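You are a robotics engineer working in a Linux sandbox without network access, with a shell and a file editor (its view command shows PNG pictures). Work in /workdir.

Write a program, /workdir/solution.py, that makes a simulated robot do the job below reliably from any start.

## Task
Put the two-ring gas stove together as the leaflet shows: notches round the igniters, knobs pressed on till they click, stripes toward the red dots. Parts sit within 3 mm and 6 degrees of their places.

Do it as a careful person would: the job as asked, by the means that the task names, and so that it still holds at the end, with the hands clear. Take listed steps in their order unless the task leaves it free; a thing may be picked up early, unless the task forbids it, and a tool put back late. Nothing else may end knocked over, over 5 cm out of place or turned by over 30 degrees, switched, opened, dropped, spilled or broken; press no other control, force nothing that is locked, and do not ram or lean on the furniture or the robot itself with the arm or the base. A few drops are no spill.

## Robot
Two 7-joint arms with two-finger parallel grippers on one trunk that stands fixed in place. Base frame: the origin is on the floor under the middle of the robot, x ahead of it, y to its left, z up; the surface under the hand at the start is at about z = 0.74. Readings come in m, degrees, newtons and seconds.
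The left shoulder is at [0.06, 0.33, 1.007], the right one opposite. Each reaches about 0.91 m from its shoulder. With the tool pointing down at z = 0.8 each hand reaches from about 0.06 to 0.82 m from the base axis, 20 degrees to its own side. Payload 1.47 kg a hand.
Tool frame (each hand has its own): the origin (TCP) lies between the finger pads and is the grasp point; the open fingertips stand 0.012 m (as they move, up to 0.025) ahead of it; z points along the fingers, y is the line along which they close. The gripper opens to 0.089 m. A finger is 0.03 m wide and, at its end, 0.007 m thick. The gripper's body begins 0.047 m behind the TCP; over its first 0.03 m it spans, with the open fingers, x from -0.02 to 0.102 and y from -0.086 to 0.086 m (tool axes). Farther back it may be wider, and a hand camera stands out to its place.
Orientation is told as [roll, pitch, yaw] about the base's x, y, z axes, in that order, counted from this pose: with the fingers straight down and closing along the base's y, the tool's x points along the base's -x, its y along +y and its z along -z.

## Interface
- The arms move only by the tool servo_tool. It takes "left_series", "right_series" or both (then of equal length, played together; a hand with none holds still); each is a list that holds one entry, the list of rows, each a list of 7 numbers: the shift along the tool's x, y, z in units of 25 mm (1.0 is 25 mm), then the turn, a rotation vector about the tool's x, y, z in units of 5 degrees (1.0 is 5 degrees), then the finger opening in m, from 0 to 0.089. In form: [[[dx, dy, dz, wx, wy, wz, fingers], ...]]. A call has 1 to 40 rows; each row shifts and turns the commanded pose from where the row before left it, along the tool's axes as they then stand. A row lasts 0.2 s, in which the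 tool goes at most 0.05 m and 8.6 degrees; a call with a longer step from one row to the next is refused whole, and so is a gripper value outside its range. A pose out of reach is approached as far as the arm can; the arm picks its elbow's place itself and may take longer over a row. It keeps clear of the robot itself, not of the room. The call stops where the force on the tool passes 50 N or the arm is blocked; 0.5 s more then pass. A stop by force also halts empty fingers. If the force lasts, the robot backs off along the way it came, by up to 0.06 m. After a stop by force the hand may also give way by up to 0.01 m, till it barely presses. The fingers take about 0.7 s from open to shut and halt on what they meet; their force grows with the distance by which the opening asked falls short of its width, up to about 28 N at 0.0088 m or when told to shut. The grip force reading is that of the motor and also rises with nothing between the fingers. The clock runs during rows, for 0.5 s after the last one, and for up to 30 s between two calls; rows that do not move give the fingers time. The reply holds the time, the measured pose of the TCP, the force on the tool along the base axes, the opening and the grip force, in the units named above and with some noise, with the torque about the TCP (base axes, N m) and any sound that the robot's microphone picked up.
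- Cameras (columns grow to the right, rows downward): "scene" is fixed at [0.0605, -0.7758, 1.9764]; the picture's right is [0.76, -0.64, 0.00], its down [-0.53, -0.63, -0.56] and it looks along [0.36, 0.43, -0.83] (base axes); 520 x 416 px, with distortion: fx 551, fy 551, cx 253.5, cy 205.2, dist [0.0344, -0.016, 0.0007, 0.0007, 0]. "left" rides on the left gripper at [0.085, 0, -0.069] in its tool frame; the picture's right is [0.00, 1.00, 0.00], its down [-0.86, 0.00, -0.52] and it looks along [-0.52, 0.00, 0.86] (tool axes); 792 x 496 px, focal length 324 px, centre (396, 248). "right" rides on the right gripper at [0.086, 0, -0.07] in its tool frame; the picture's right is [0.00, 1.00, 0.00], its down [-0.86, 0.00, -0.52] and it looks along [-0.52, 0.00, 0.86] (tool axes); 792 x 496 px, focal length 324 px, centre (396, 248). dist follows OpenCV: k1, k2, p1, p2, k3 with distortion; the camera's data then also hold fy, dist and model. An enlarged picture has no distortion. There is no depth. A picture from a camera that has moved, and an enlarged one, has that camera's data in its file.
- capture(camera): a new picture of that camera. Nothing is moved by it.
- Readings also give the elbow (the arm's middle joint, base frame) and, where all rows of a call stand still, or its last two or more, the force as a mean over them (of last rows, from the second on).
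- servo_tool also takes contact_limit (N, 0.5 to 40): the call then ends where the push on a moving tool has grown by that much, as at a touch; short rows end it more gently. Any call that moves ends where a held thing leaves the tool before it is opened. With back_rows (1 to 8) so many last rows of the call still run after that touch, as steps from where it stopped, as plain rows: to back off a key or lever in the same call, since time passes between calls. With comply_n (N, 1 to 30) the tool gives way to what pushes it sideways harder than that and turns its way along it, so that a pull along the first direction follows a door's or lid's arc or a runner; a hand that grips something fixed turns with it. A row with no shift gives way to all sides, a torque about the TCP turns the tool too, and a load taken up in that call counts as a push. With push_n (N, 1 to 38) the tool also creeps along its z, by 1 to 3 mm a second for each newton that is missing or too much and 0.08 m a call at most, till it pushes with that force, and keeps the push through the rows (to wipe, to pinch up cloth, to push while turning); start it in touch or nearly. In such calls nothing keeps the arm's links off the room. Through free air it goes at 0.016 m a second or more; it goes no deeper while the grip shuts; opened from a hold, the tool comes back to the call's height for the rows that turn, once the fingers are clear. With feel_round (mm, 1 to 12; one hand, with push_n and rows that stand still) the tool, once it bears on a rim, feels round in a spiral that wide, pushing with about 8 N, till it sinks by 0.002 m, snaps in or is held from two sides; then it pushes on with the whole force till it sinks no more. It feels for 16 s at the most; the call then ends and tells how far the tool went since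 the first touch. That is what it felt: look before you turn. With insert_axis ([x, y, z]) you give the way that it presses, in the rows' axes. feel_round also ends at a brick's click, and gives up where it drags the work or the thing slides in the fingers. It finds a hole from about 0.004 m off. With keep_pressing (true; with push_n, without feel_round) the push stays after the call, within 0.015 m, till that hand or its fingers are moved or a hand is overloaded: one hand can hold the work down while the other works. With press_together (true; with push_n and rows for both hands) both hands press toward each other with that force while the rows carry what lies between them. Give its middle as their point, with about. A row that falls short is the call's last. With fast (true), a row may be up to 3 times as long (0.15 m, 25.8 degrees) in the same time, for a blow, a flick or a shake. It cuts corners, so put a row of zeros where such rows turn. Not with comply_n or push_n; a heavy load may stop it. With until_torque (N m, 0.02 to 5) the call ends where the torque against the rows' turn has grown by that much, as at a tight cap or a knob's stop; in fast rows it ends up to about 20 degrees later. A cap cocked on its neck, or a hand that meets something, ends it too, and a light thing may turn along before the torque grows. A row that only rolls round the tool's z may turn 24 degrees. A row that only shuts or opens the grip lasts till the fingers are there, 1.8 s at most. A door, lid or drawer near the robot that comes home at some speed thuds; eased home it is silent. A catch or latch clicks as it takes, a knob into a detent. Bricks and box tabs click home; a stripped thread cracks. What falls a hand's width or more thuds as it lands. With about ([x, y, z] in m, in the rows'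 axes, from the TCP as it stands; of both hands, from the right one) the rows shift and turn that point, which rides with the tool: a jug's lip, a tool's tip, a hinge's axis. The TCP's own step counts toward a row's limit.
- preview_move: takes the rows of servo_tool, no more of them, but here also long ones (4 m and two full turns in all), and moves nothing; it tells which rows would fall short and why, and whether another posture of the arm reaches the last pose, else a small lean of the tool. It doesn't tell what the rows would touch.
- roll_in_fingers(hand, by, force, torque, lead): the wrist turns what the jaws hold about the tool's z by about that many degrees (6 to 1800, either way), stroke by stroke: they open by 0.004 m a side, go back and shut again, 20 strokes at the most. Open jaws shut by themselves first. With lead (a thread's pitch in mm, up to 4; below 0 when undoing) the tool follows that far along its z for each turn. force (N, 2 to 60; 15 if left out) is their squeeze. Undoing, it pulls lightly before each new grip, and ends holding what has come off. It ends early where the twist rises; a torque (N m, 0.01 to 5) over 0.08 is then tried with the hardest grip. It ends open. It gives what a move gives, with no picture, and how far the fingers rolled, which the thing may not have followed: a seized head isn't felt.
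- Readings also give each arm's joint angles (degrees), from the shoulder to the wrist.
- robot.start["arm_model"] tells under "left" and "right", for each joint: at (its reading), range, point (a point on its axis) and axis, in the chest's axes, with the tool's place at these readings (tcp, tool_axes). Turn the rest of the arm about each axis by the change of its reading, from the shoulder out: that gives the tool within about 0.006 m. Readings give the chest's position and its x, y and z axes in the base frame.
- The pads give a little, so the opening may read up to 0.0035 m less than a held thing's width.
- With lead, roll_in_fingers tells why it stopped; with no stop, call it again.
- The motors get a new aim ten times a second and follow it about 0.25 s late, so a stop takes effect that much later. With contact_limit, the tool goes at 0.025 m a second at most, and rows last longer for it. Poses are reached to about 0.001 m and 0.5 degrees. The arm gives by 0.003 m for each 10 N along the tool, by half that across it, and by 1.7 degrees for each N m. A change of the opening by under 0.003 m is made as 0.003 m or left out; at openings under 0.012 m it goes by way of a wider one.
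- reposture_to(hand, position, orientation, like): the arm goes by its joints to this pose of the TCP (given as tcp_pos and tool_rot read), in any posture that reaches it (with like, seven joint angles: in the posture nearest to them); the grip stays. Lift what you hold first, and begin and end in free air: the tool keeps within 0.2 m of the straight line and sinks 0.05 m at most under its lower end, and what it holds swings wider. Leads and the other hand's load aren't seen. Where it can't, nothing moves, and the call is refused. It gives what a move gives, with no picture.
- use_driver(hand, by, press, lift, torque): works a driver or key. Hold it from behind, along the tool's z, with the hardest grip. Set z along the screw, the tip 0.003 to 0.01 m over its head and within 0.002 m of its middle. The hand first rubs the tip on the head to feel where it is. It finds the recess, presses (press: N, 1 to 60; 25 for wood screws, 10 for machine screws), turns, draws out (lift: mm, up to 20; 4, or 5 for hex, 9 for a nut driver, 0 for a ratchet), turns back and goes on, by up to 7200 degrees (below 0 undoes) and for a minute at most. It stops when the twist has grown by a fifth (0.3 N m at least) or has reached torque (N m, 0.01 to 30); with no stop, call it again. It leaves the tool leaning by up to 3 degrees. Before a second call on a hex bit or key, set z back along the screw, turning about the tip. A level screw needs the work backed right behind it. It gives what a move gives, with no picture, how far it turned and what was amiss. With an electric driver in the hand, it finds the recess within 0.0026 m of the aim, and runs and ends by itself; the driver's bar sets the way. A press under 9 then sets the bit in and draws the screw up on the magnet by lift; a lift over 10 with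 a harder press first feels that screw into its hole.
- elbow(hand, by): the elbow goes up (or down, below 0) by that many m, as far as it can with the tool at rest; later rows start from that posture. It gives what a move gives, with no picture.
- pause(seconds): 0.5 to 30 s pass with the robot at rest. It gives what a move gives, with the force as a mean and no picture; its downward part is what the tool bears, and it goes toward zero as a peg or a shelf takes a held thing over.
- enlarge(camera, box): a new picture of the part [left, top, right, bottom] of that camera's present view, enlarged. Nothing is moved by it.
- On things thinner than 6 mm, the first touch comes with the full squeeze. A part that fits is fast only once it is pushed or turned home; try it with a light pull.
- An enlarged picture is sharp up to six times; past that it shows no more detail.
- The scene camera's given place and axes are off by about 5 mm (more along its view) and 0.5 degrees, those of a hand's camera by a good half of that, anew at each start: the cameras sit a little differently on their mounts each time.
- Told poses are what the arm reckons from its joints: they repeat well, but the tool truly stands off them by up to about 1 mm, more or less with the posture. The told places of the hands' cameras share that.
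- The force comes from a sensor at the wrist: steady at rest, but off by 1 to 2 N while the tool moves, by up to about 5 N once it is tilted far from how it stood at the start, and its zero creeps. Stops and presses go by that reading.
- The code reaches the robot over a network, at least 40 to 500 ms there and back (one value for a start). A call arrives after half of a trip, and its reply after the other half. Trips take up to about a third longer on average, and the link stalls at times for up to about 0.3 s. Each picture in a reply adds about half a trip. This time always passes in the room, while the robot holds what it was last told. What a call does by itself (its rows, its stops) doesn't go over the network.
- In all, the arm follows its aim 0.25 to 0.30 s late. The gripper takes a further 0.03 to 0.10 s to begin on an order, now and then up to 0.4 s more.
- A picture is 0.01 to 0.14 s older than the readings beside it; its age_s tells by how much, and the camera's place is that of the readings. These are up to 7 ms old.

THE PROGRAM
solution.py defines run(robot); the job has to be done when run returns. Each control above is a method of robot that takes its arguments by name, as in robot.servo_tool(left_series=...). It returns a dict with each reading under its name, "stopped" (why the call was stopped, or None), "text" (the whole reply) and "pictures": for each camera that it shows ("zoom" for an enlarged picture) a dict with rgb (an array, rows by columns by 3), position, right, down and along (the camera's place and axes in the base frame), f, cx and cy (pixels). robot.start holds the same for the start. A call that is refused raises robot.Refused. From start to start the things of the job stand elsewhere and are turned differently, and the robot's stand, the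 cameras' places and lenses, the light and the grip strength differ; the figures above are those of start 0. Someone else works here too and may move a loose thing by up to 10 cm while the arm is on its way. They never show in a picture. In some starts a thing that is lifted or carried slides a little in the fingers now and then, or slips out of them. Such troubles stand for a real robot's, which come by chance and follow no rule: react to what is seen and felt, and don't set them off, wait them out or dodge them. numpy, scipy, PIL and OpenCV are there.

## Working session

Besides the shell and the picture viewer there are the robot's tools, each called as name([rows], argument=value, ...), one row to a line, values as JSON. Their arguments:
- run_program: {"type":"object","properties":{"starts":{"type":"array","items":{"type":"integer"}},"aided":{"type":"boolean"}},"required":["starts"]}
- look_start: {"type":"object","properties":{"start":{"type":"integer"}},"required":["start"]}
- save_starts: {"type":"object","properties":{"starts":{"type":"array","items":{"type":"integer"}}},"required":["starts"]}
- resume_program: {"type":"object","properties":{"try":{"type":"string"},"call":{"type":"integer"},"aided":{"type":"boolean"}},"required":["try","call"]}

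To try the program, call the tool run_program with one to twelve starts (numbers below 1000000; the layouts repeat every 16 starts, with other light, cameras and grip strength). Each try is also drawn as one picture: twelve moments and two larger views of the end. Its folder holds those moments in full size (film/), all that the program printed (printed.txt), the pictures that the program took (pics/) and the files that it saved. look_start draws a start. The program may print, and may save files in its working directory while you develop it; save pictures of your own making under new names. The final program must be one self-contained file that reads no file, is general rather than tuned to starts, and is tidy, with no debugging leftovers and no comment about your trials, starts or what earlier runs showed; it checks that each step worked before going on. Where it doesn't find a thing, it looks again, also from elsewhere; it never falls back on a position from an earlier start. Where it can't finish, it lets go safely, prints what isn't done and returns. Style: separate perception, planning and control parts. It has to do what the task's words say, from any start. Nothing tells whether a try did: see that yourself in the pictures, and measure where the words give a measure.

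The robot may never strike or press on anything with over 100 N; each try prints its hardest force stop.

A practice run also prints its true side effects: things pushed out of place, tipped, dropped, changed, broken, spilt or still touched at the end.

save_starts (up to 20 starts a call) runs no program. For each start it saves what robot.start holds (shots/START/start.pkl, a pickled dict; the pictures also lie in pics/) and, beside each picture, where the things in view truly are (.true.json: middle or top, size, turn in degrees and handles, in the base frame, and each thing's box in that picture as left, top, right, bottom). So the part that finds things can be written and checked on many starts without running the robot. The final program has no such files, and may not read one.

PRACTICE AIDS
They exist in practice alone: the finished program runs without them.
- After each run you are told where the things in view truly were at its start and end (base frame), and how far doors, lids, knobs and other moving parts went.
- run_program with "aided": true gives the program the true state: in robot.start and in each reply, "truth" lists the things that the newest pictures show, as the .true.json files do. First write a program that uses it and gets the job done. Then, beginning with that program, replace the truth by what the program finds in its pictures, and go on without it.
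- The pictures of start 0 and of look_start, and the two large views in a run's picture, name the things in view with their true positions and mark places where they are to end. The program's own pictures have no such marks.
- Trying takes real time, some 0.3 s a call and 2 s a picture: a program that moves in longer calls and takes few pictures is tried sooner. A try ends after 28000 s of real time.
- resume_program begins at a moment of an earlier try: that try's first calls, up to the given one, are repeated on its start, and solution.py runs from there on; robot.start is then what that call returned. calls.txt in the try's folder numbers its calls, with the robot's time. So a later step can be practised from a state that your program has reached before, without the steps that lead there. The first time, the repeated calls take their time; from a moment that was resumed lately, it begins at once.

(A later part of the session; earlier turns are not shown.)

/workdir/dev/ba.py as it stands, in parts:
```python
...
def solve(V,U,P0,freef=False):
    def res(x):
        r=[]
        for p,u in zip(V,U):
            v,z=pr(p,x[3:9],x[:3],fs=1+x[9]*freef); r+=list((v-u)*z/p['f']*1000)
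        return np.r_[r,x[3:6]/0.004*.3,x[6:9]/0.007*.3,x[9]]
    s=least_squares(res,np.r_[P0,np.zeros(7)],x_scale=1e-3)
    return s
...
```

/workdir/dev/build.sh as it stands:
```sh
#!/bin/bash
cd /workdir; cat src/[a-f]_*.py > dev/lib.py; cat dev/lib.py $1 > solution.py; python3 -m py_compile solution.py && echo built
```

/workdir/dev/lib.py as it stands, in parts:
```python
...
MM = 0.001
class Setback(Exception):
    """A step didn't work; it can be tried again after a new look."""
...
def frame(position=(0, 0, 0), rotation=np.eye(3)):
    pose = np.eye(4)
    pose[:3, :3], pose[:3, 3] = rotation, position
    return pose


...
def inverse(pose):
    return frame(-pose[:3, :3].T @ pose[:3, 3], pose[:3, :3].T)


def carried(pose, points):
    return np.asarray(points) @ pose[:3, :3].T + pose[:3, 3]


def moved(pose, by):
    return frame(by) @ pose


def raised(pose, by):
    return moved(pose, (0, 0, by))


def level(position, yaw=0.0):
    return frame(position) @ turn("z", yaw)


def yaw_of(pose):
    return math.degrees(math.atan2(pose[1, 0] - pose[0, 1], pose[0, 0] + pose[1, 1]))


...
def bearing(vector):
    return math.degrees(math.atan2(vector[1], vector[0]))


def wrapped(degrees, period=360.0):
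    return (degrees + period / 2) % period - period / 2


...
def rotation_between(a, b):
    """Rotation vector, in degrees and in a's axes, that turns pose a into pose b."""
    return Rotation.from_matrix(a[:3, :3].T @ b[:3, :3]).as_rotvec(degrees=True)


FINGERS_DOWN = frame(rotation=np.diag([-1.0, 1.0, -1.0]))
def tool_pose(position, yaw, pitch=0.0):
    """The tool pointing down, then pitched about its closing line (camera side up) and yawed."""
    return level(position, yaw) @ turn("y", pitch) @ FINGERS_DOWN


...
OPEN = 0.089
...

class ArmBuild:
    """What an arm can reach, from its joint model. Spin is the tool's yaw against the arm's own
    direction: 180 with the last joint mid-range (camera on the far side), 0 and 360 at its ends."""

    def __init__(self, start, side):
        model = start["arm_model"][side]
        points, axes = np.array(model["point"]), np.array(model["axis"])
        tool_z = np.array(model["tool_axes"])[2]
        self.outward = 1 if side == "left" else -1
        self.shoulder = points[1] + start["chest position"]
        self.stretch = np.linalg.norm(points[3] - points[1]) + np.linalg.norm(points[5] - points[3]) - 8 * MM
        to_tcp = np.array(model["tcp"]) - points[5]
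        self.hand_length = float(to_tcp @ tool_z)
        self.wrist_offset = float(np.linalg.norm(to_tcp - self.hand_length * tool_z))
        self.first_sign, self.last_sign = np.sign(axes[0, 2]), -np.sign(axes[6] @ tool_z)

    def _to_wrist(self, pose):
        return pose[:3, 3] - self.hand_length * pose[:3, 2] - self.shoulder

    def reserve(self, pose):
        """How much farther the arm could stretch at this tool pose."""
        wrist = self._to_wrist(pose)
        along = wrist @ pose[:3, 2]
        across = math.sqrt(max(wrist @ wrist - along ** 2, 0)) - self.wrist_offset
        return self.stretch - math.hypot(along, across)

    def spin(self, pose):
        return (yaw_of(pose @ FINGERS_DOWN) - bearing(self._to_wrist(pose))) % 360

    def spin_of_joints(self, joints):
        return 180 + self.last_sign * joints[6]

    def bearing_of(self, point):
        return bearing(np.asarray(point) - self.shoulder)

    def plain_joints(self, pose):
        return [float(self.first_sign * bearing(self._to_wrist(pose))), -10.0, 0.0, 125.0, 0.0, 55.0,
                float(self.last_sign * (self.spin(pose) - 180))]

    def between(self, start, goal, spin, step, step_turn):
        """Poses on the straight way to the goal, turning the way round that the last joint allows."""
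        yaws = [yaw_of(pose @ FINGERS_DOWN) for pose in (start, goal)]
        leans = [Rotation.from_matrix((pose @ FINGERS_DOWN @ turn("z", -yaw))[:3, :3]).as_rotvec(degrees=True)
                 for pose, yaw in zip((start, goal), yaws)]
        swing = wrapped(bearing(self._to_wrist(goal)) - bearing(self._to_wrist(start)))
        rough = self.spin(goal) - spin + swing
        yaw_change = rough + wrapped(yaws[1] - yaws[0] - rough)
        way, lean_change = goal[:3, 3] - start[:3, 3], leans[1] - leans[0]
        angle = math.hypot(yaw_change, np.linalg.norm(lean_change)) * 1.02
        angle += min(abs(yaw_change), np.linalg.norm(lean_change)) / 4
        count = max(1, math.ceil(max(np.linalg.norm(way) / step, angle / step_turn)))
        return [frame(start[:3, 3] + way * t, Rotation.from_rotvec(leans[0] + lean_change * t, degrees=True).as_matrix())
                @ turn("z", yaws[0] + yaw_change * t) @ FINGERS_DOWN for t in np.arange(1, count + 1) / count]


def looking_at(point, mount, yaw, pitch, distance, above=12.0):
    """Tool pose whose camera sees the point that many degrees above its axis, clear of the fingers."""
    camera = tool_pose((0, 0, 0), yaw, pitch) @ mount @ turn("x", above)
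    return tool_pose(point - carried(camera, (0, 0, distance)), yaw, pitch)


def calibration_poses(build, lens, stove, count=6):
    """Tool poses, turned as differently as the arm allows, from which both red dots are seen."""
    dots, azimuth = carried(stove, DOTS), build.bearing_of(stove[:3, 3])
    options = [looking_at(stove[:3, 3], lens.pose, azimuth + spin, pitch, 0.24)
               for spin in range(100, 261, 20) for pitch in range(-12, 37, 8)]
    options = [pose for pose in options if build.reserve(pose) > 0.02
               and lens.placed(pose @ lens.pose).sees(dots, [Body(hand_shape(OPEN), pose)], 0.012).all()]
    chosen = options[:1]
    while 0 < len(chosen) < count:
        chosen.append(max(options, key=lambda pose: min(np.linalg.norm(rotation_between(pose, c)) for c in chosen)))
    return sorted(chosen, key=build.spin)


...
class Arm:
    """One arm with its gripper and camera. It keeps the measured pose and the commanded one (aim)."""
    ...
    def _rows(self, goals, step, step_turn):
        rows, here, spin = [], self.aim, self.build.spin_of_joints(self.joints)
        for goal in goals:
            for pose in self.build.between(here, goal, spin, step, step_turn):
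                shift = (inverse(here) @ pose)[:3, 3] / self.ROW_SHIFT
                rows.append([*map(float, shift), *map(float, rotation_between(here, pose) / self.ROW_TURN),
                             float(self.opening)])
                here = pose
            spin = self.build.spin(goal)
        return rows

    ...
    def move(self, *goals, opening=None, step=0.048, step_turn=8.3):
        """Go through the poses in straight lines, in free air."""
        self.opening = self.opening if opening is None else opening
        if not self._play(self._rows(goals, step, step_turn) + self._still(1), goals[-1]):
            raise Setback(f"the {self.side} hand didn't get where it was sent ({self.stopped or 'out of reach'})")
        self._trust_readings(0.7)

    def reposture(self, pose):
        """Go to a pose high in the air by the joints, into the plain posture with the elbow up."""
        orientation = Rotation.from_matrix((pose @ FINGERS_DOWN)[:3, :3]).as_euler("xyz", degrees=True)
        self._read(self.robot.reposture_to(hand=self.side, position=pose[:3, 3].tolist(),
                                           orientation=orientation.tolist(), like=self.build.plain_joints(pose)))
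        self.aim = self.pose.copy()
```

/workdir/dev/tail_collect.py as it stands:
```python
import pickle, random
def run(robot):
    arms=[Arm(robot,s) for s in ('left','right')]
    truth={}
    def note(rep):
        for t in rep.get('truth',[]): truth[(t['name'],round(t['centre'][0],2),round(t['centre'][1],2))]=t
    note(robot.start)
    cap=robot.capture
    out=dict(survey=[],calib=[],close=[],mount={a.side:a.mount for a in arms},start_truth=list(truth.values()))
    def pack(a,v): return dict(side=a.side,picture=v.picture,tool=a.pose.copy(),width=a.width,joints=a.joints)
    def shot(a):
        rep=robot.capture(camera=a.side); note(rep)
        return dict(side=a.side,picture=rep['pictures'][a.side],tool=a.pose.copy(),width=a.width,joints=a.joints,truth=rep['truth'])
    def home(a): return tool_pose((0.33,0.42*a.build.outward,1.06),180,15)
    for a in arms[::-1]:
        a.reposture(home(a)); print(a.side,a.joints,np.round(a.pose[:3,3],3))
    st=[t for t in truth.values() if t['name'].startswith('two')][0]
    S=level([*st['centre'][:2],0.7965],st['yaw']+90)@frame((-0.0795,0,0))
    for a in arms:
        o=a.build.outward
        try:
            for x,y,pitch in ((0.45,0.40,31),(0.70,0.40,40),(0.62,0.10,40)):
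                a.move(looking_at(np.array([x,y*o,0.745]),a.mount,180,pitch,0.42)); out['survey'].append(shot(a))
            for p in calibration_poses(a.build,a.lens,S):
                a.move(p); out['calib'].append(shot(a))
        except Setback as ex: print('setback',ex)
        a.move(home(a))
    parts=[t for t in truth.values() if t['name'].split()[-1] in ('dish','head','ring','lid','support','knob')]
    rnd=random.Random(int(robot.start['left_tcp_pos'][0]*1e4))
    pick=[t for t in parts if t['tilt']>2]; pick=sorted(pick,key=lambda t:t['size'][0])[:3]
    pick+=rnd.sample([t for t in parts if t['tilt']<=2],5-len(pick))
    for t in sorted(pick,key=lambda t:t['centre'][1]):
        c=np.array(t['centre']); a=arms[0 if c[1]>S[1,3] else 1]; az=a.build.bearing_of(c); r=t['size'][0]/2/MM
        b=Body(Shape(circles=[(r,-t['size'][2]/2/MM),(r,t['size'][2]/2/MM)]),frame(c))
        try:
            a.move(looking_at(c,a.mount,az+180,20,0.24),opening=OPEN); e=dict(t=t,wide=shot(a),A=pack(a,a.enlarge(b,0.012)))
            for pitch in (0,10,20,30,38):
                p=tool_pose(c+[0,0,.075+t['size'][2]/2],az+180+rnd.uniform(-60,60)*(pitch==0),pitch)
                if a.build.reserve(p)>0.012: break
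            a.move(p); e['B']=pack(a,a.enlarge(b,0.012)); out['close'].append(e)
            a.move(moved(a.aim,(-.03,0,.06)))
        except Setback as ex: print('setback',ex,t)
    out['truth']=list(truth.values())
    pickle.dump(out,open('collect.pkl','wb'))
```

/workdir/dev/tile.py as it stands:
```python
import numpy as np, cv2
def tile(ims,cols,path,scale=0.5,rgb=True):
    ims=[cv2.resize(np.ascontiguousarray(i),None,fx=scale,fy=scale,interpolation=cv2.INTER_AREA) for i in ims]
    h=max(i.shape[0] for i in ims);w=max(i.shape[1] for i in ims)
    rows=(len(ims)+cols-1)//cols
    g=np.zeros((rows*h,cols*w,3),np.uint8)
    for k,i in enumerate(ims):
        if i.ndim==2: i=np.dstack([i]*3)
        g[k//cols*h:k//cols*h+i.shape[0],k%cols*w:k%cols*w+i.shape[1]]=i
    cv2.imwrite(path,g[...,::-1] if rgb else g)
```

resume_program(try="010_start16", call=21)

```text
start 16: the program ran to its end; ended at 34 s after 0 calls; force stops 0; side effects: none; picture: runs/011_start16/film.png
truly, at the start (base frame, m): two-ring gas stove middle [0.627, -0.05, 0.778], turned -90.0 degrees; drip dish middle [0.503, 0.383, 0.755], turned -101.0 degrees; large burner head middle [0.574, 0.222, 0.757], turned -126.0 degrees; large flame ring middle [0.656, 0.22, 0.754], turned -91.0 degrees; large burner lid middle [0.734, 0.219, 0.753], turned -91.0 degrees; round pan support middle [0.749, 0.355, 0.772], turned -36.0 degrees; drip dish middle [0.511, -0.437, 0.755], turned -90.0 degrees; small burner head middle [0.586, -0.29, 0.757], turned -64.0 degrees; small flame ring middle [0.653, -0.307, 0.754], turned -90.0 degrees; small burner lid middle [0.501, -0.552, 0.744], turned 20.0 degrees; round pan support middle [0.721, -0.435, 0.772], turned 146.0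 degrees; stove knob middle [0.446, 0.131, 0.753], turned -57.0 degrees; stove knob middle [0.439, -0.086, 0.753], turned 93.0 degrees; grey drying board middle [0.606, -0.385, 0.744], turned -90.0 degrees
truly, at the end (base frame, m): two-ring gas stove middle [0.627, -0.05, 0.778], turned -90.0 degrees; drip dish middle [0.503, 0.383, 0.755], turned -101.0 degrees; large burner head middle [0.574, 0.222, 0.757], turned -126.0 degrees; large flame ring middle [0.656, 0.22, 0.754], turned -91.0 degrees; large burner lid middle [0.734, 0.219, 0.753], turned -91.0 degrees; round pan support middle [0.749, 0.355, 0.772], turned -36.0 degrees; drip dish middle [0.511, -0.437, 0.755], turned -90.0 degrees; small burner head middle [0.586, -0.29, 0.757], turned -64.0 degrees; small flame ring middle [0.653, -0.307, 0.754], turned -90.0 degrees; small burner lid middle [0.501, -0.552, 0.744], turned 20.0 degrees; round pan support middle [0.721, -0.435, 0.772], turned 146.0 degrees; stove knob middle [0.446, 0.131, 0.753], turned -57.0 degrees; stove knob middle [0.439, -0.086, 0.753], turned 93.0 degrees; grey drying board middle [0.611, 0.299, 0.744], turned -91.0 degrees; grey drying board middle [0.606, -0.385, 0.744], turned -90.0 degrees
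{'stopped': 'stopped in row 13 (left hand): the arm was blocked; the commanded pose is now the measured one', 'text': "time: 33.7\nleft_tcp_pos: [0.339, 0.3886, 1.0497]\nleft_tool_rot: [-0.5, 14.7, -178.4]\nleft_ft_force: [-0.7, -0.8, 0.0]\nleft_moment: [0.13, -0.08, 0.03]\nleft_grip_width: 0.0889\nleft_grasp_force: 0.2\nleft_joint angles: [26.6, -59.7, -25.2, 146.8, -25.9, 76.2, 15.3]\nleft_elbow: [-0.1349, 0.4529, 1.1961]\nright_tcp_pos: [0.33, -0.4198, 1.0595]\nright_tool_rot: [0.0, 15.1, -179.9]\nright_ft_force: [0.0, -0.1, -0.1]\nright_moment: [0.02, 0.0, 0.0]\nright_grip_width: 0.0889\nright_grasp_force: 0.0\nright_joint angles: [-22.4, -51.6, -0.4, 146.2, 5.7, 71.5, -23.9]\nright_elbow: [-0.1221, -0.255, 1.23]\nleft joints allow a turn about the tool's z of: [250.0, -270.0]\nthe left forearm leant on something, up to 55 N\nchest position: [-0.0001, 0.0001, 1.0071]\nchest axes: [[1.0, 0.0, 0.0], [0.0, 1.0, 0.0], [0.0, 0.0, 1.0]]\nhardest press of base, trunk or arm so far: 50 N\nstops so far: 1\nstopped in row 13 (left hand): the arm was blocked; the commanded pose is now the measured one", 'left_tcp_pos': [0.339, 0.3886, 1.0497], 'left_tool_rot': [-0.5, 14.7, -178.4], 'left_ft_force': [-0.7, -0.8, 0.0], 'left_moment': [0.13, -0.08, 0.03], 'left_grip_width': 0.0889, 'left_grasp_force': 0.2, 'left_joint angles': [26.6, -59.7, -25.2, 146.8, -25.9, 76.2, 15.3], 'left_elbow': [-0.1349, 0.4529, 1.1961], "left joints allow a turn about the tool's z of": [250.0, -270.0]}
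```

```bash
cd /workdir && python3 - <<'E'
import sys; sys.path.insert(0,'dev')
from tile import tile
import cv2,glob
ims=[]
for n in range(16,24):
    ims.append(cv2.imread(f'runs/010_start{n}/pics/005_left.png')[:,:,::-1])
import pickle
for n in range(16):
    ims.append(pickle.load(open(f'shots/{n}/start.pkl','rb'))['pictures']['scene']['rgb'])
tile(ims[:8],4,'/tmp/t.png',0.5)
tile(ims[8:],4,'/tmp/t2.png',0.75)
E
```

```text
(no output)
```

View /tmp/t.png

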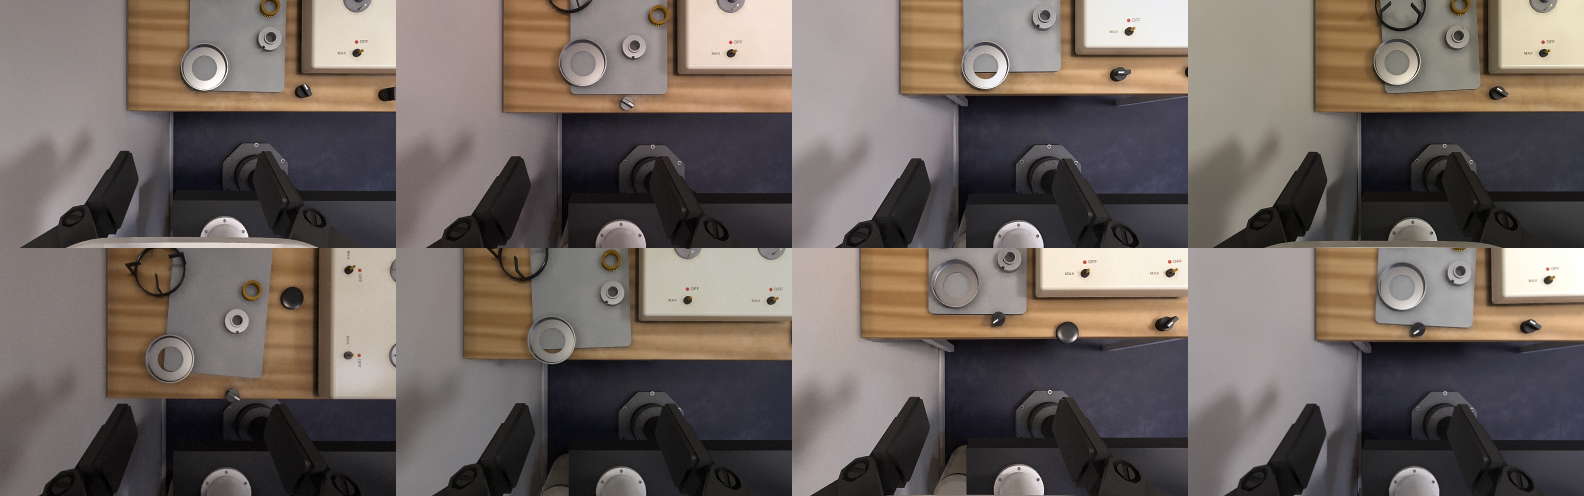

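View /tmp/t2.png

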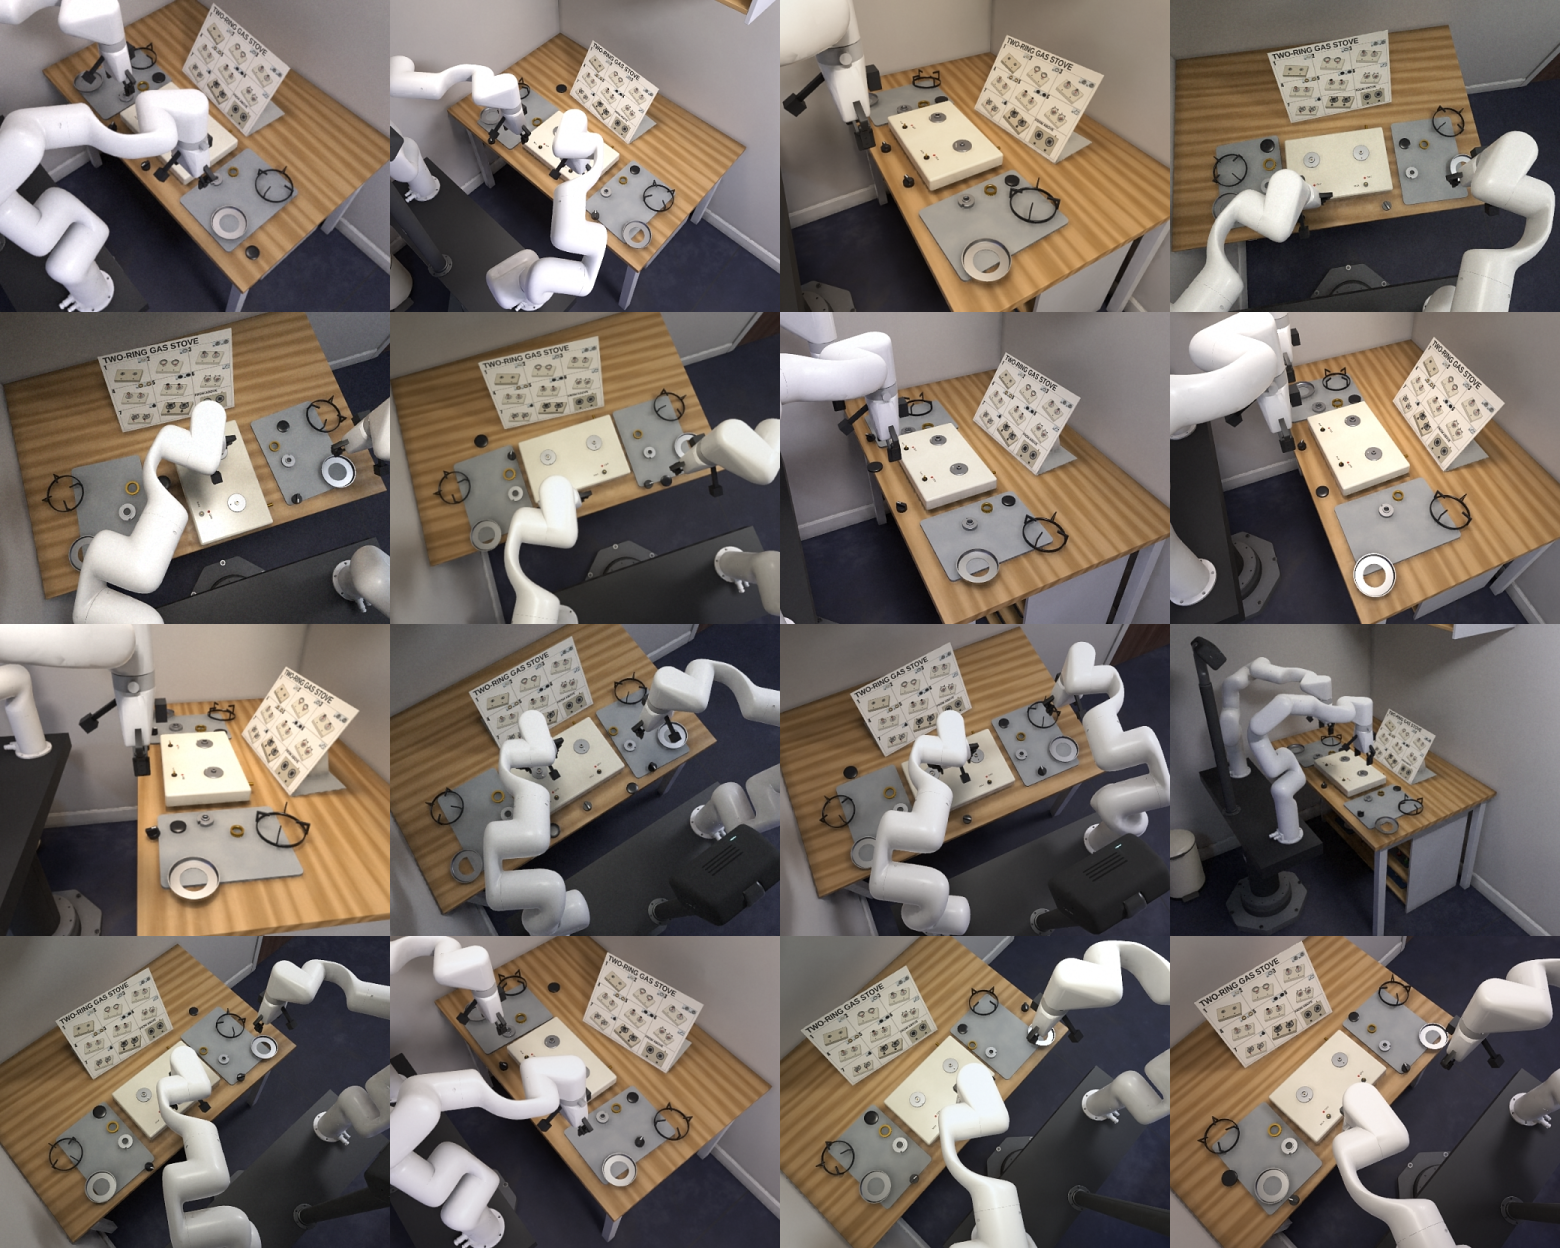

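```bash
cd /workdir && head -8 runs/010_start16/calls.txt; head -4 runs/010_start21/calls.txt
python3 - <<'E'
import pickle,numpy as np
s=pickle.load(open('shots/0/start.pkl','rb'))
for k,v in s['arm_model']['left'].items(): print(k,v)
for n in range(16):
    s=pickle.load(open(f'shots/{n}/start.pkl','rb'))
    print(n,s['left_joint angles'],s['left_tcp_pos'],s['left_elbow'],'|',s['right_joint angles'],s['right_tcp_pos'])
E
```

```text
1 3.1 s reposture_to
2 6.2 s reposture_to
3 7.5 s servo_tool
4 7.7 s capture
5 9.7 s servo_tool
6 9.9 s capture
7 12.3 s servo_tool
8 12.4 s capture
1 3.2 s reposture_to
2 6.6 s reposture_to
3 8.1 s servo_tool
4 8.4 s capture
at [26.53, 5.43, 11.53, 94.44, -1.12, 80.17, -141.75]
range [[-175.0, 175.0], [-116.0, 118.0], [-175.0, 175.0], [-3.0, 181.0], [-175.0, 175.0], [-95.0, 178.0], [-175.0, 175.0]]
point [[0.06, 0.33, 0.0], [0.06, 0.33, 0.0], [0.0848, 0.3176, 0.2917], [0.1259, 0.2853, 0.2868], [0.4024, 0.0696, 0.3051], [0.4024, 0.0696, 0.3051], [0.4623, 0.0226, 0.2082]]
axis [[0.0, 0.0, -1.0], [0.4467, 0.8947, 0.0], [-0.0847, 0.0423, -0.9955], [0.6158, 0.7877, -0.0189], [-0.7745, 0.6095, 0.1696], [0.6185, 0.7858, 0.0004], [-0.0011, 0.0004, 1.0]]
slides [False, False, False, False, False, False, False]
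tcp [0.4624, 0.0225, 0.0584]
tool_axes [[-1.0, -0.0008, -0.0011], [-0.0008, 1.0, -0.0004], [0.0011, -0.0004, -1.0]]
0 [26.5, 5.4, 11.5, 94.4, -1.1, 80.2, -141.7] [0.4624, 0.0225, 1.0654] [0.1258, 0.285, 1.294] | [-66.3, -36.9, 45.9, 122.3, 25.6, 85.7, 151.2] [0.4223, -0.3548, 1.0608]
1 [32.9, -10.3, 6.5, 113.3, 1.2, 76.9, -141.0] [0.3868, 0.0554, 1.0559] [0.0561, 0.326, 1.3051] | [76.2, -40.0, -40.5, 116.4, -24.8, 95.5, -139.6] [0.3893, -0.2501, 1.114]
2 [39.7, -12.8, -1.6, 107.4, -0.3, 85.4, -141.7] [0.3835, 0.0782, 1.1069] [0.0501, 0.34, 1.304] | [72.7, -43.9, -41.2, 126.3, -27.2, 89.6, -139.3] [0.3823, -0.261, 1.0655]
3 [25.5, 2.9, 9.6, 110.6, -0.6, 66.4, -144.5] [0.4605, 0.0506, 0.9845] [0.1158, 0.2929, 1.2971] | [-67.9, -25.3, 43.7, 114.3, 17.2, 84.9, 151.0] [0.4419, -0.4153, 1.084]
4 [4.7, 19.8, 33.7, 88.0, -11.2, 75.5, -140.4] [0.5365, 0.0288, 1.0096] [0.1978, 0.29, 1.2681] | [-56.7, -28.7, 42.0, 127.4, 19.4, 75.4, 156.6] [0.4326, -0.3667, 1.0214]
5 [39.0, -17.7, -15.0, 121.0, -4.6, 76.1, -154.1] [0.4239, 0.1856, 1.0478] [0.0369, 0.366, 1.302] | [80.1, -31.6, -45.5, 117.2, -22.0, 86.4, -139.4] [0.4155, -0.2036, 1.0797]
6 [61.2, -23.9, -22.7, 119.9, -9.0, 82.4, -138.6] [0.3688, 0.1321, 1.0785] [0.0419, 0.4052, 1.294] | [56.2, -11.4, -26.5, 111.9, -5.2, 78.5, -148.8] [0.4414, -0.1378, 1.0633]
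7 [19.2, 1.9, 10.4, 101.9, -0.5, 76.1, -150.4] [0.4866, 0.0897, 1.0451] [0.1151, 0.3009, 1.298] | [78.1, -35.8, -43.7, 118.8, -23.9, 88.9, -139.2] [0.4046, -0.2243, 1.0842]
8 [38.5, -18.1, -14.4, 116.8, -4.5, 80.8, -154.6] [0.4221, 0.1893, 1.0761] [0.0348, 0.3671, 1.3009] | [96.1, -32.5, -68.4, 117.3, -30.7, 77.8, -141.5] [0.4811, -0.232, 1.0107]
9 [13.0, 3.6, 16.1, 106.5, -1.1, 70.0, -150.5] [0.4939, 0.0928, 1.005] [0.124, 0.3, 1.296] | [73.2, -43.6, -42.0, 127.4, -27.6, 88.1, -138.9] [0.3846, -0.2574, 1.0566]
10 [28.8, -1.6, 3.6, 110.9, 0.1, 70.8, -147.7] [0.4557, 0.0786, 1.015] [0.0971, 0.3061, 1.301] | [-77.1, -23.4, 64.7, 114.2, 21.6, 77.3, 160.6] [0.496, -0.3401, 1.0321]
11 [26.2, 7.4, 13.4, 95.7, -1.8, 77.0, -140.0] [0.463, 0.0075, 1.0433] [0.1339, 0.28, 1.291] | [-61.5, -28.3, 38.6, 118.5, 17.2, 84.5, 151.8] [0.4243, -0.4041, 1.0786]
12 [28.2, -3.1, 3.3, 109.2, 0.2, 74.0, -148.6] [0.4545, 0.0879, 1.0356] [0.0902, 0.3103, 1.3019] | [71.6, -27.9, -61.3, 119.2, -25.0, 76.3, -160.4] [0.4796, -0.3415, 1.0185]
13 [52.3, -8.2, -22.2, 113.0, -3.2, 74.7, -148.9] [0.4469, 0.1209, 1.0409] [0.0789, 0.3371, 1.304] | [-65.1, -38.6, 52.7, 126.6, 30.2, 80.7, 155.2] [0.4335, -0.3116, 1.0198]
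14 [33.2, -10.8, 5.5, 108.7, 1.0, 82.2, -141.6] [0.3866, 0.0625, 1.0873] [0.0538, 0.3281, 1.3049] | [76.0, -40.7, -40.8, 118.0, -25.3, 94.5, -139.4] [0.3889, -0.2511, 1.1052]
15 [38.5, -18.9, -15.0, 120.3, -4.9, 78.1, -154.7] [0.4204, 0.1938, 1.0583] [0.032, 0.3701, 1.3011] | [58.8, -25.3, -21.0, 119.2, -8.9, 84.7, -139.4] [0.365, -0.1431, 1.0908]
```

```bash
cd /workdir && python3 - <<'E'
p='src/d_planning.py'
s=open(p).read()
a=s.index('class ArmBuild'); b=s.index('def looking_at')
new='''class ArmBuild:
    """An arm's kinematics. Its plain posture has the third joint at zero, that is, the elbow up."""

    FREE_JOINTS = [0, 1, 3, 4, 5, 6]

    def __init__(self, start, side):
        model = start["arm_model"][side]
        chest = frame(start["chest position"], np.array(start["chest axes"]).T)
        self.points, self.axes = carried(chest, model["point"]), np.array(model["axis"]) @ chest[:3, :3].T
        self.axes /= np.linalg.norm(self.axes, axis=1, keepdims=True)
        self.tool = chest @ frame(model["tcp"], Rotation.from_matrix(np.array(model["tool_axes"]).T).as_matrix())
        self.readings, self.ranges = np.array(model["at"]), np.array(model["range"])
        self.outward = 1 if side == "left" else -1
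        self.shoulder = self.points[1]
        self.stretch = math.dist(self.points[3], self.shoulder) + math.dist(self.points[5], self.points[3]) - 8 * MM
        wrist = carried(inverse(self.tool), self.points[5])
        self.hand_length, self.wrist_offset = -wrist[2], math.hypot(*wrist[:2])

    def _to_wrist(self, pose):
        return pose[:3, 3] - self.hand_length * pose[:3, 2] - self.shoulder

    def reserve(self, pose):
        """How much farther the arm could stretch at this tool pose."""
        wrist = self._to_wrist(pose)
        along = wrist @ pose[:3, 2]
        across = math.sqrt(max(wrist @ wrist - along ** 2, 0)) - self.wrist_offset
        return self.stretch - math.hypot(along, across)

    def spin(self, pose):
        """The tool's yaw against the arm's direction: 180 with the camera on the far side, where the
        last joint is mid-range; 0 and 360 lie beyond that joint's ends."""
        return (yaw_of(pose @ FINGERS_DOWN) - bearing(self._to_wrist(pose))) % 360

    def bearing_of(self, point):
        return bearing(np.asarray(point) - self.shoulder)

    def forward(self, joints):
        """The tool's pose, and each joint's point and axis, at these joint angles."""
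        turns = Rotation.from_rotvec(self.axes * (joints - self.readings)[:, None], degrees=True).as_matrix()
        motion, points, axes = np.eye(4), [], []
        for point, axis, rotation in zip(self.points, self.axes, turns):
            points.append(carried(motion, point))
            axes.append(motion[:3, :3] @ axis)
            motion = motion @ frame(point - rotation @ point, rotation)
        return motion @ self.tool, np.array(points), np.array(axes)

    def joints_for(self, pose):
        """The joint angles of the plain posture for a tool pose; None where it has none."""
        if self.reserve(pose) < 5 * MM:
            return None
        first = bearing(self._to_wrist(pose)) * np.sign(self.axes[0, 2])
        last = (180 - self.spin(pose)) * np.sign(self.axes[6] @ self.tool[:3, 2])
        joints = np.array([first, 10, 0, 100, 0, 60, last], float)
        for _ in range(30):
            tool, points, axes = self.forward(joints)
            miss = np.r_[pose[:3, 3] - tool[:3, 3], Rotation.from_matrix(pose[:3, :3] @ tool[:3, :3].T).as_rotvec()]
            if np.abs(miss).max() < 1e-4:
                joints[6] = wrapped(joints[6])
                room = np.minimum(joints - self.ranges[:, 0], self.ranges[:, 1] - joints)
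                return joints if room.min() > 8 and joints[5] > 12 and abs(joints[4]) < 80 else None
            jacobian = np.c_[np.cross(axes, tool[:3, 3] - points), axes][self.FREE_JOINTS].T
            step = np.degrees(np.linalg.solve(jacobian.T @ jacobian + 1e-6 * np.eye(6), jacobian.T @ miss))
            joints[self.FREE_JOINTS] += step * min(1, 25 / np.abs(step).max())
        return None


def between(start, goal, step, step_turn):
    """Poses on the straight way to the goal."""
    way, rotation = goal[:3, 3] - start[:3, 3], rotation_between(start, goal)
    count = max(1, math.ceil(max(np.linalg.norm(way) / step, np.linalg.norm(rotation) / step_turn)))
    return [frame(start[:3, 3] + way * t, start[:3, :3] @ Rotation.from_rotvec(rotation * t, degrees=True).as_matrix())
            for t in np.arange(1, count + 1) / count]


'''
s=s[:a]+new+s[b:]
s=s.replace("if build.reserve(pose) > 0.02\n","if build.joints_for(pose) is not None\n")
open(p,'w').write(s)
p='src/e_control.py'
s=open(p).read()
s=s.replace("rows, here, spin = [], self.aim, self.build.spin_of_joints(self.joints)","rows, here = [], self.aim")
s=s.replace("self.build.between(here, goal, spin, step, step_turn)","between(here, goal, step, step_turn)")
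s=s.replace("            spin = self.build.spin(goal)\n","")
s=s.replace("like=self.build.plain_joints(pose)","like=self.build.joints_for(pose).tolist()")
open(p,'w').write(s)
p='dev/tail_collect.py'
s=open(p).read()
s=s.replace("def run(robot):\n","""_old=Arm._read
def _rd(self,r):
    _old(self,r)
    for l in r['text'].split('\\n'):
        if 'leant' in l or 'hardest' in l or 'stop' in l: print('!!',l)
Arm._read=_rd
def go(a,p):
    q=a.build.joints_for(p)
    if q is None: raise Setback('no ik')
    q0=np.array(a.joints); t0=go.t
    a.reposture(p); go.t=float(a.text.split()[1])
    LOG.append((a.side,q0,q,np.array(a.joints),go.t-t0,(a.pose[:3,3]-p[:3,3])*1e3,rotation_between(p,a.pose)))
go.t=0; LOG=[]
def run(robot):
""")
s=s.replace("a.move(looking_at","go(a,looking_at").replace("a.move(p);","go(a,p);").replace("a.move(home(a))","go(a,home(a))").replace(",opening=OPEN)",")")
s=s.replace("0.42*a.build.outward","0.36*a.build.outward").replace("(0.45,0.40,31),(0.70,0.40,40),(0.62,0.10,40)","(0.50,0.38,31),(0.72,0.38,40),(0.62,0.10,40)")
s=s.replace("a.reposture(home(a)); print(a.side,a.joints,np.round(a.pose[:3,3],3))","go(a,home(a))")
s=s.replace("if a.build.reserve(p)>0.012: break","if a.build.joints_for(p) is not None: break")
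s=s.replace("a.move(moved(a.aim,(-.03,0,.06)))","a.move(raised(a.aim,.07))")
s=s.replace("    out['truth']=list","    out['log']=LOG\n    out['truth']=list")
s=s.replace("        try:\n            go(a,looking_at(c,","        if (a is arms[0])!=(go.last is arms[0]) and go.last: go(go.last,home(go.last))\n        go.last=a\n        try:\n            go(a,looking_at(c,").replace("go.t=0;","go.t=0; go.last=None;")
open(p,'w').write(s)
E
dev/build.sh dev/tail_collect.py && python3 - <<'E'
import sys,pickle,json,glob,time; sys.path.insert(0,'dev')
from lib import *
np.set_printoptions(precision=1,suppress=True,linewidth=200)
class R: pass
for n in range(16):
    r=R(); r.start=pickle.load(open(f'shots/{n}/start.pkl','rb'))
    st=[t for t in json.load(open(glob.glob(f'shots/{n}/pics/*scene.true.json')[0]))['things'] if t['name'].startswith('two')][0]
    S=level([*st['centre'][:2],0.7965],st['yaw']+90)@frame((-0.0795,0,0))
    o=[]
    for s in ('left','right'):
        a=Arm(r,s); t=time.time(); ps=calibration_poses(a.build,a.lens,S); t=time.time()-t
        h=a.build.joints_for(tool_pose((0.33,0.36*a.build.outward,1.06),180,15))
        path=[a.build.forward(np.array(a.joints)*(1-u)+u*h) for u in np.linspace(0,1,20)]
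        o.append((s,len(ps),round(t,2),'elbow y max',round(max(p[1][3][1] for p in path),3),'tcp',np.ptp([p[0][:3,3] for p in path],axis=0)*100, round(min(p[0][2,3] for p in path),2)))
        if n==0:
            print(h)
            for x,y,pitch in ((0.50,0.38,31),(0.72,0.38,40),(0.62,0.10,40)): print(a.build.joints_for(looking_at(np.array([x,y*a.build.outward,0.745]),a.mount,180,pitch,0.42)))
            for p in ps: print(a.build.joints_for(p))
    print(n,*o)
E
```

```text
built
[ -8.  -55.3   0.  147.9   2.2  72.5  -8.4]
[-13.1 -58.    0.  157.5   8.7  50.5 -16.9]
[ -5.9 -19.9   0.  144.   13.6  16.4 -17.6]
[ 37.3 -25.1   0.  143.6 -42.2  35.4  66.8]
[  18.    19.3    0.   106.    43.9   56.5 -105.5]
[ 44.5  35.    0.   70.7 -11.8  78.  -70.6]
[ 37.8   5.9   0.  121.2   0.1  32.9  -0.2]
[33.6 49.   0.  46.1  7.  94.7 35.6]
[ 51.8   7.1   0.  124.4 -51.6  37.2  93.1]
[ 45.8  28.    0.   82.8 -12.8  69.2  92.4]
[ -8.  -55.2   0.  147.9   2.2  72.5  -8.4]
[-12.7 -58.3   0.  157.8   8.4  50.4 -16.3]
[ -5.7 -19.9   0.  144.3  13.2  16.1 -17.1]
[ 37.6 -24.8   0.  143.5 -42.6  35.5  67.3]
[ 51.9  10.2   0.  118.4 -45.   55.4 109.8]
[23.  22.1  0.  90.5 12.1 71.3 68.8]
[28.7 21.3  0.  90.7  2.6 71.1 37.9]
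[ 29.9   2.9   0.  120.4  -0.   44.7   0. ]
[ 35.9  27.    0.   82.5  -9.9  77.8 -51.3]
[   6.5   24.3    0.    97.2   36.9   72.2 -119.3]
0 ('left', 6, 0.08, 'elbow y max', np.float64(0.337), 'tcp', array([13.4, 33.7,  3.9]), np.float64(1.06)) ('right', 6, 0.09, 'elbow y max', np.float64(-0.18), 'tcp', array([9.2, 0.9, 2.1]), np.float64(1.06))
1 ('left', 6, 0.1, 'elbow y max', np.float64(0.353), 'tcp', array([ 6.8, 30.5,  2.1]), np.float64(1.06)) ('right', 6, 0.09, 'elbow y max', np.float64(-0.3), 'tcp', array([ 5.9, 11. ,  5.4]), np.float64(1.06))
2 ('left', 6, 0.09, 'elbow y max', np.float64(0.366), 'tcp', array([ 6.1, 28.2,  4.9]), np.float64(1.06)) ('right', 6, 0.09, 'elbow y max', np.float64(-0.301), 'tcp', array([5.2, 9.9, 2.2]), np.float64(1.06))
3 ('left', 6, 0.08, 'elbow y max', np.float64(0.338), 'tcp', array([13.2, 30.9,  8. ]), np.float64(0.99)) ('right', 6, 0.09, 'elbow y max', np.float64(-0.215), 'tcp', array([11.2,  5.5,  2.8]), np.float64(1.06))
4 ('left', 6, 0.09, 'elbow y max', np.float64(0.314), 'tcp', array([20.6, 33.1,  7.3]), np.float64(1.01)) ('right', 6, 0.09, 'elbow y max', np.float64(-0.217), 'tcp', array([10.2,  0.8,  4.2]), np.float64(1.02))
5 ('left', 6, 0.1, 'elbow y max', np.float64(0.38), 'tcp', array([ 9.4, 17.4,  2. ]), np.float64(1.05)) ('right', 6, 0.09, 'elbow y max', np.float64(-0.3), 'tcp', array([ 8.5, 15.7,  2.9]), np.float64(1.06))
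6 ('left', 6, 0.09, 'elbow y max', np.float64(0.418), 'tcp', array([ 4.2, 22.8,  2.1]), np.float64(1.06)) ('right', 6, 0.07, 'elbow y max', np.float64(-0.3), 'tcp', array([11.1, 22.2,  1.9]), np.float64(1.06))
7 ('left', 6, 0.09, 'elbow y max', np.float64(0.333), 'tcp', array([15.7, 27. ,  4. ]), np.float64(1.05)) ('right', 6, 0.09, 'elbow y max', np.float64(-0.301), 'tcp', array([ 7.5, 13.6,  3.2]), np.float64(1.06))
8 ('left', 6, 0.08, 'elbow y max', np.float64(0.379), 'tcp', array([ 9.2, 17.1,  2.2]), np.float64(1.06)) ('right', 6, 0.06, 'elbow y max', np.float64(-0.301), 'tcp', array([15.1, 12.8,  7. ]), np.float64(1.01))
9 ('left', 6, 0.09, 'elbow y max', np.float64(0.326), 'tcp', array([16.4, 26.7,  6.5]), np.float64(1.01)) ('right', 6, 0.09, 'elbow y max', np.float64(-0.3), 'tcp', array([ 5.4, 10.3,  2.1]), np.float64(1.06))
10 ('left', 6, 0.08, 'elbow y max', np.float64(0.345), 'tcp', array([12.5, 28.1,  5.5]), np.float64(1.01)) ('right', 6, 0.08, 'elbow y max', np.float64(-0.202), 'tcp', array([16.6,  2.4,  4.5]), np.float64(1.03))
11 ('left', 6, 0.08, 'elbow y max', np.float64(0.335), 'tcp', array([13.6, 35.2,  4.7]), np.float64(1.04)) ('right', 6, 0.08, 'elbow y max', np.float64(-0.216), 'tcp', array([9.5, 4.4, 2.4]), np.float64(1.06))
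12 ('left', 6, 0.09, 'elbow y max', np.float64(0.346), 'tcp', array([12.4, 27.2,  4. ]), np.float64(1.03)) ('right', 6, 0.08, 'elbow y max', np.float64(-0.3), 'tcp', array([15. ,  1.9,  5.6]), np.float64(1.02))
13 ('left', 6, 0.09, 'elbow y max', np.float64(0.382), 'tcp', array([11.7, 24. ,  3.1]), np.float64(1.04)) ('right', 6, 0.09, 'elbow y max', np.float64(-0.169), 'tcp', array([10.3,  4.9,  5.2]), np.float64(1.02))
14 ('left', 6, 0.09, 'elbow y max', np.float64(0.354), 'tcp', array([ 6.6, 29.8,  3.4]), np.float64(1.06)) ('right', 6, 0.09, 'elbow y max', np.float64(-0.301), 'tcp', array([ 5.9, 10.9,  4.7]), np.float64(1.06))
15 ('left', 6, 0.09, 'elbow y max', np.float64(0.381), 'tcp', array([ 9. , 16.6,  1.3]), np.float64(1.06)) ('right', 6, 0.07, 'elbow y max', np.float64(-0.3), 'tcp', array([ 3.8, 21.7,  3.1]), np.float64(1.06))
```

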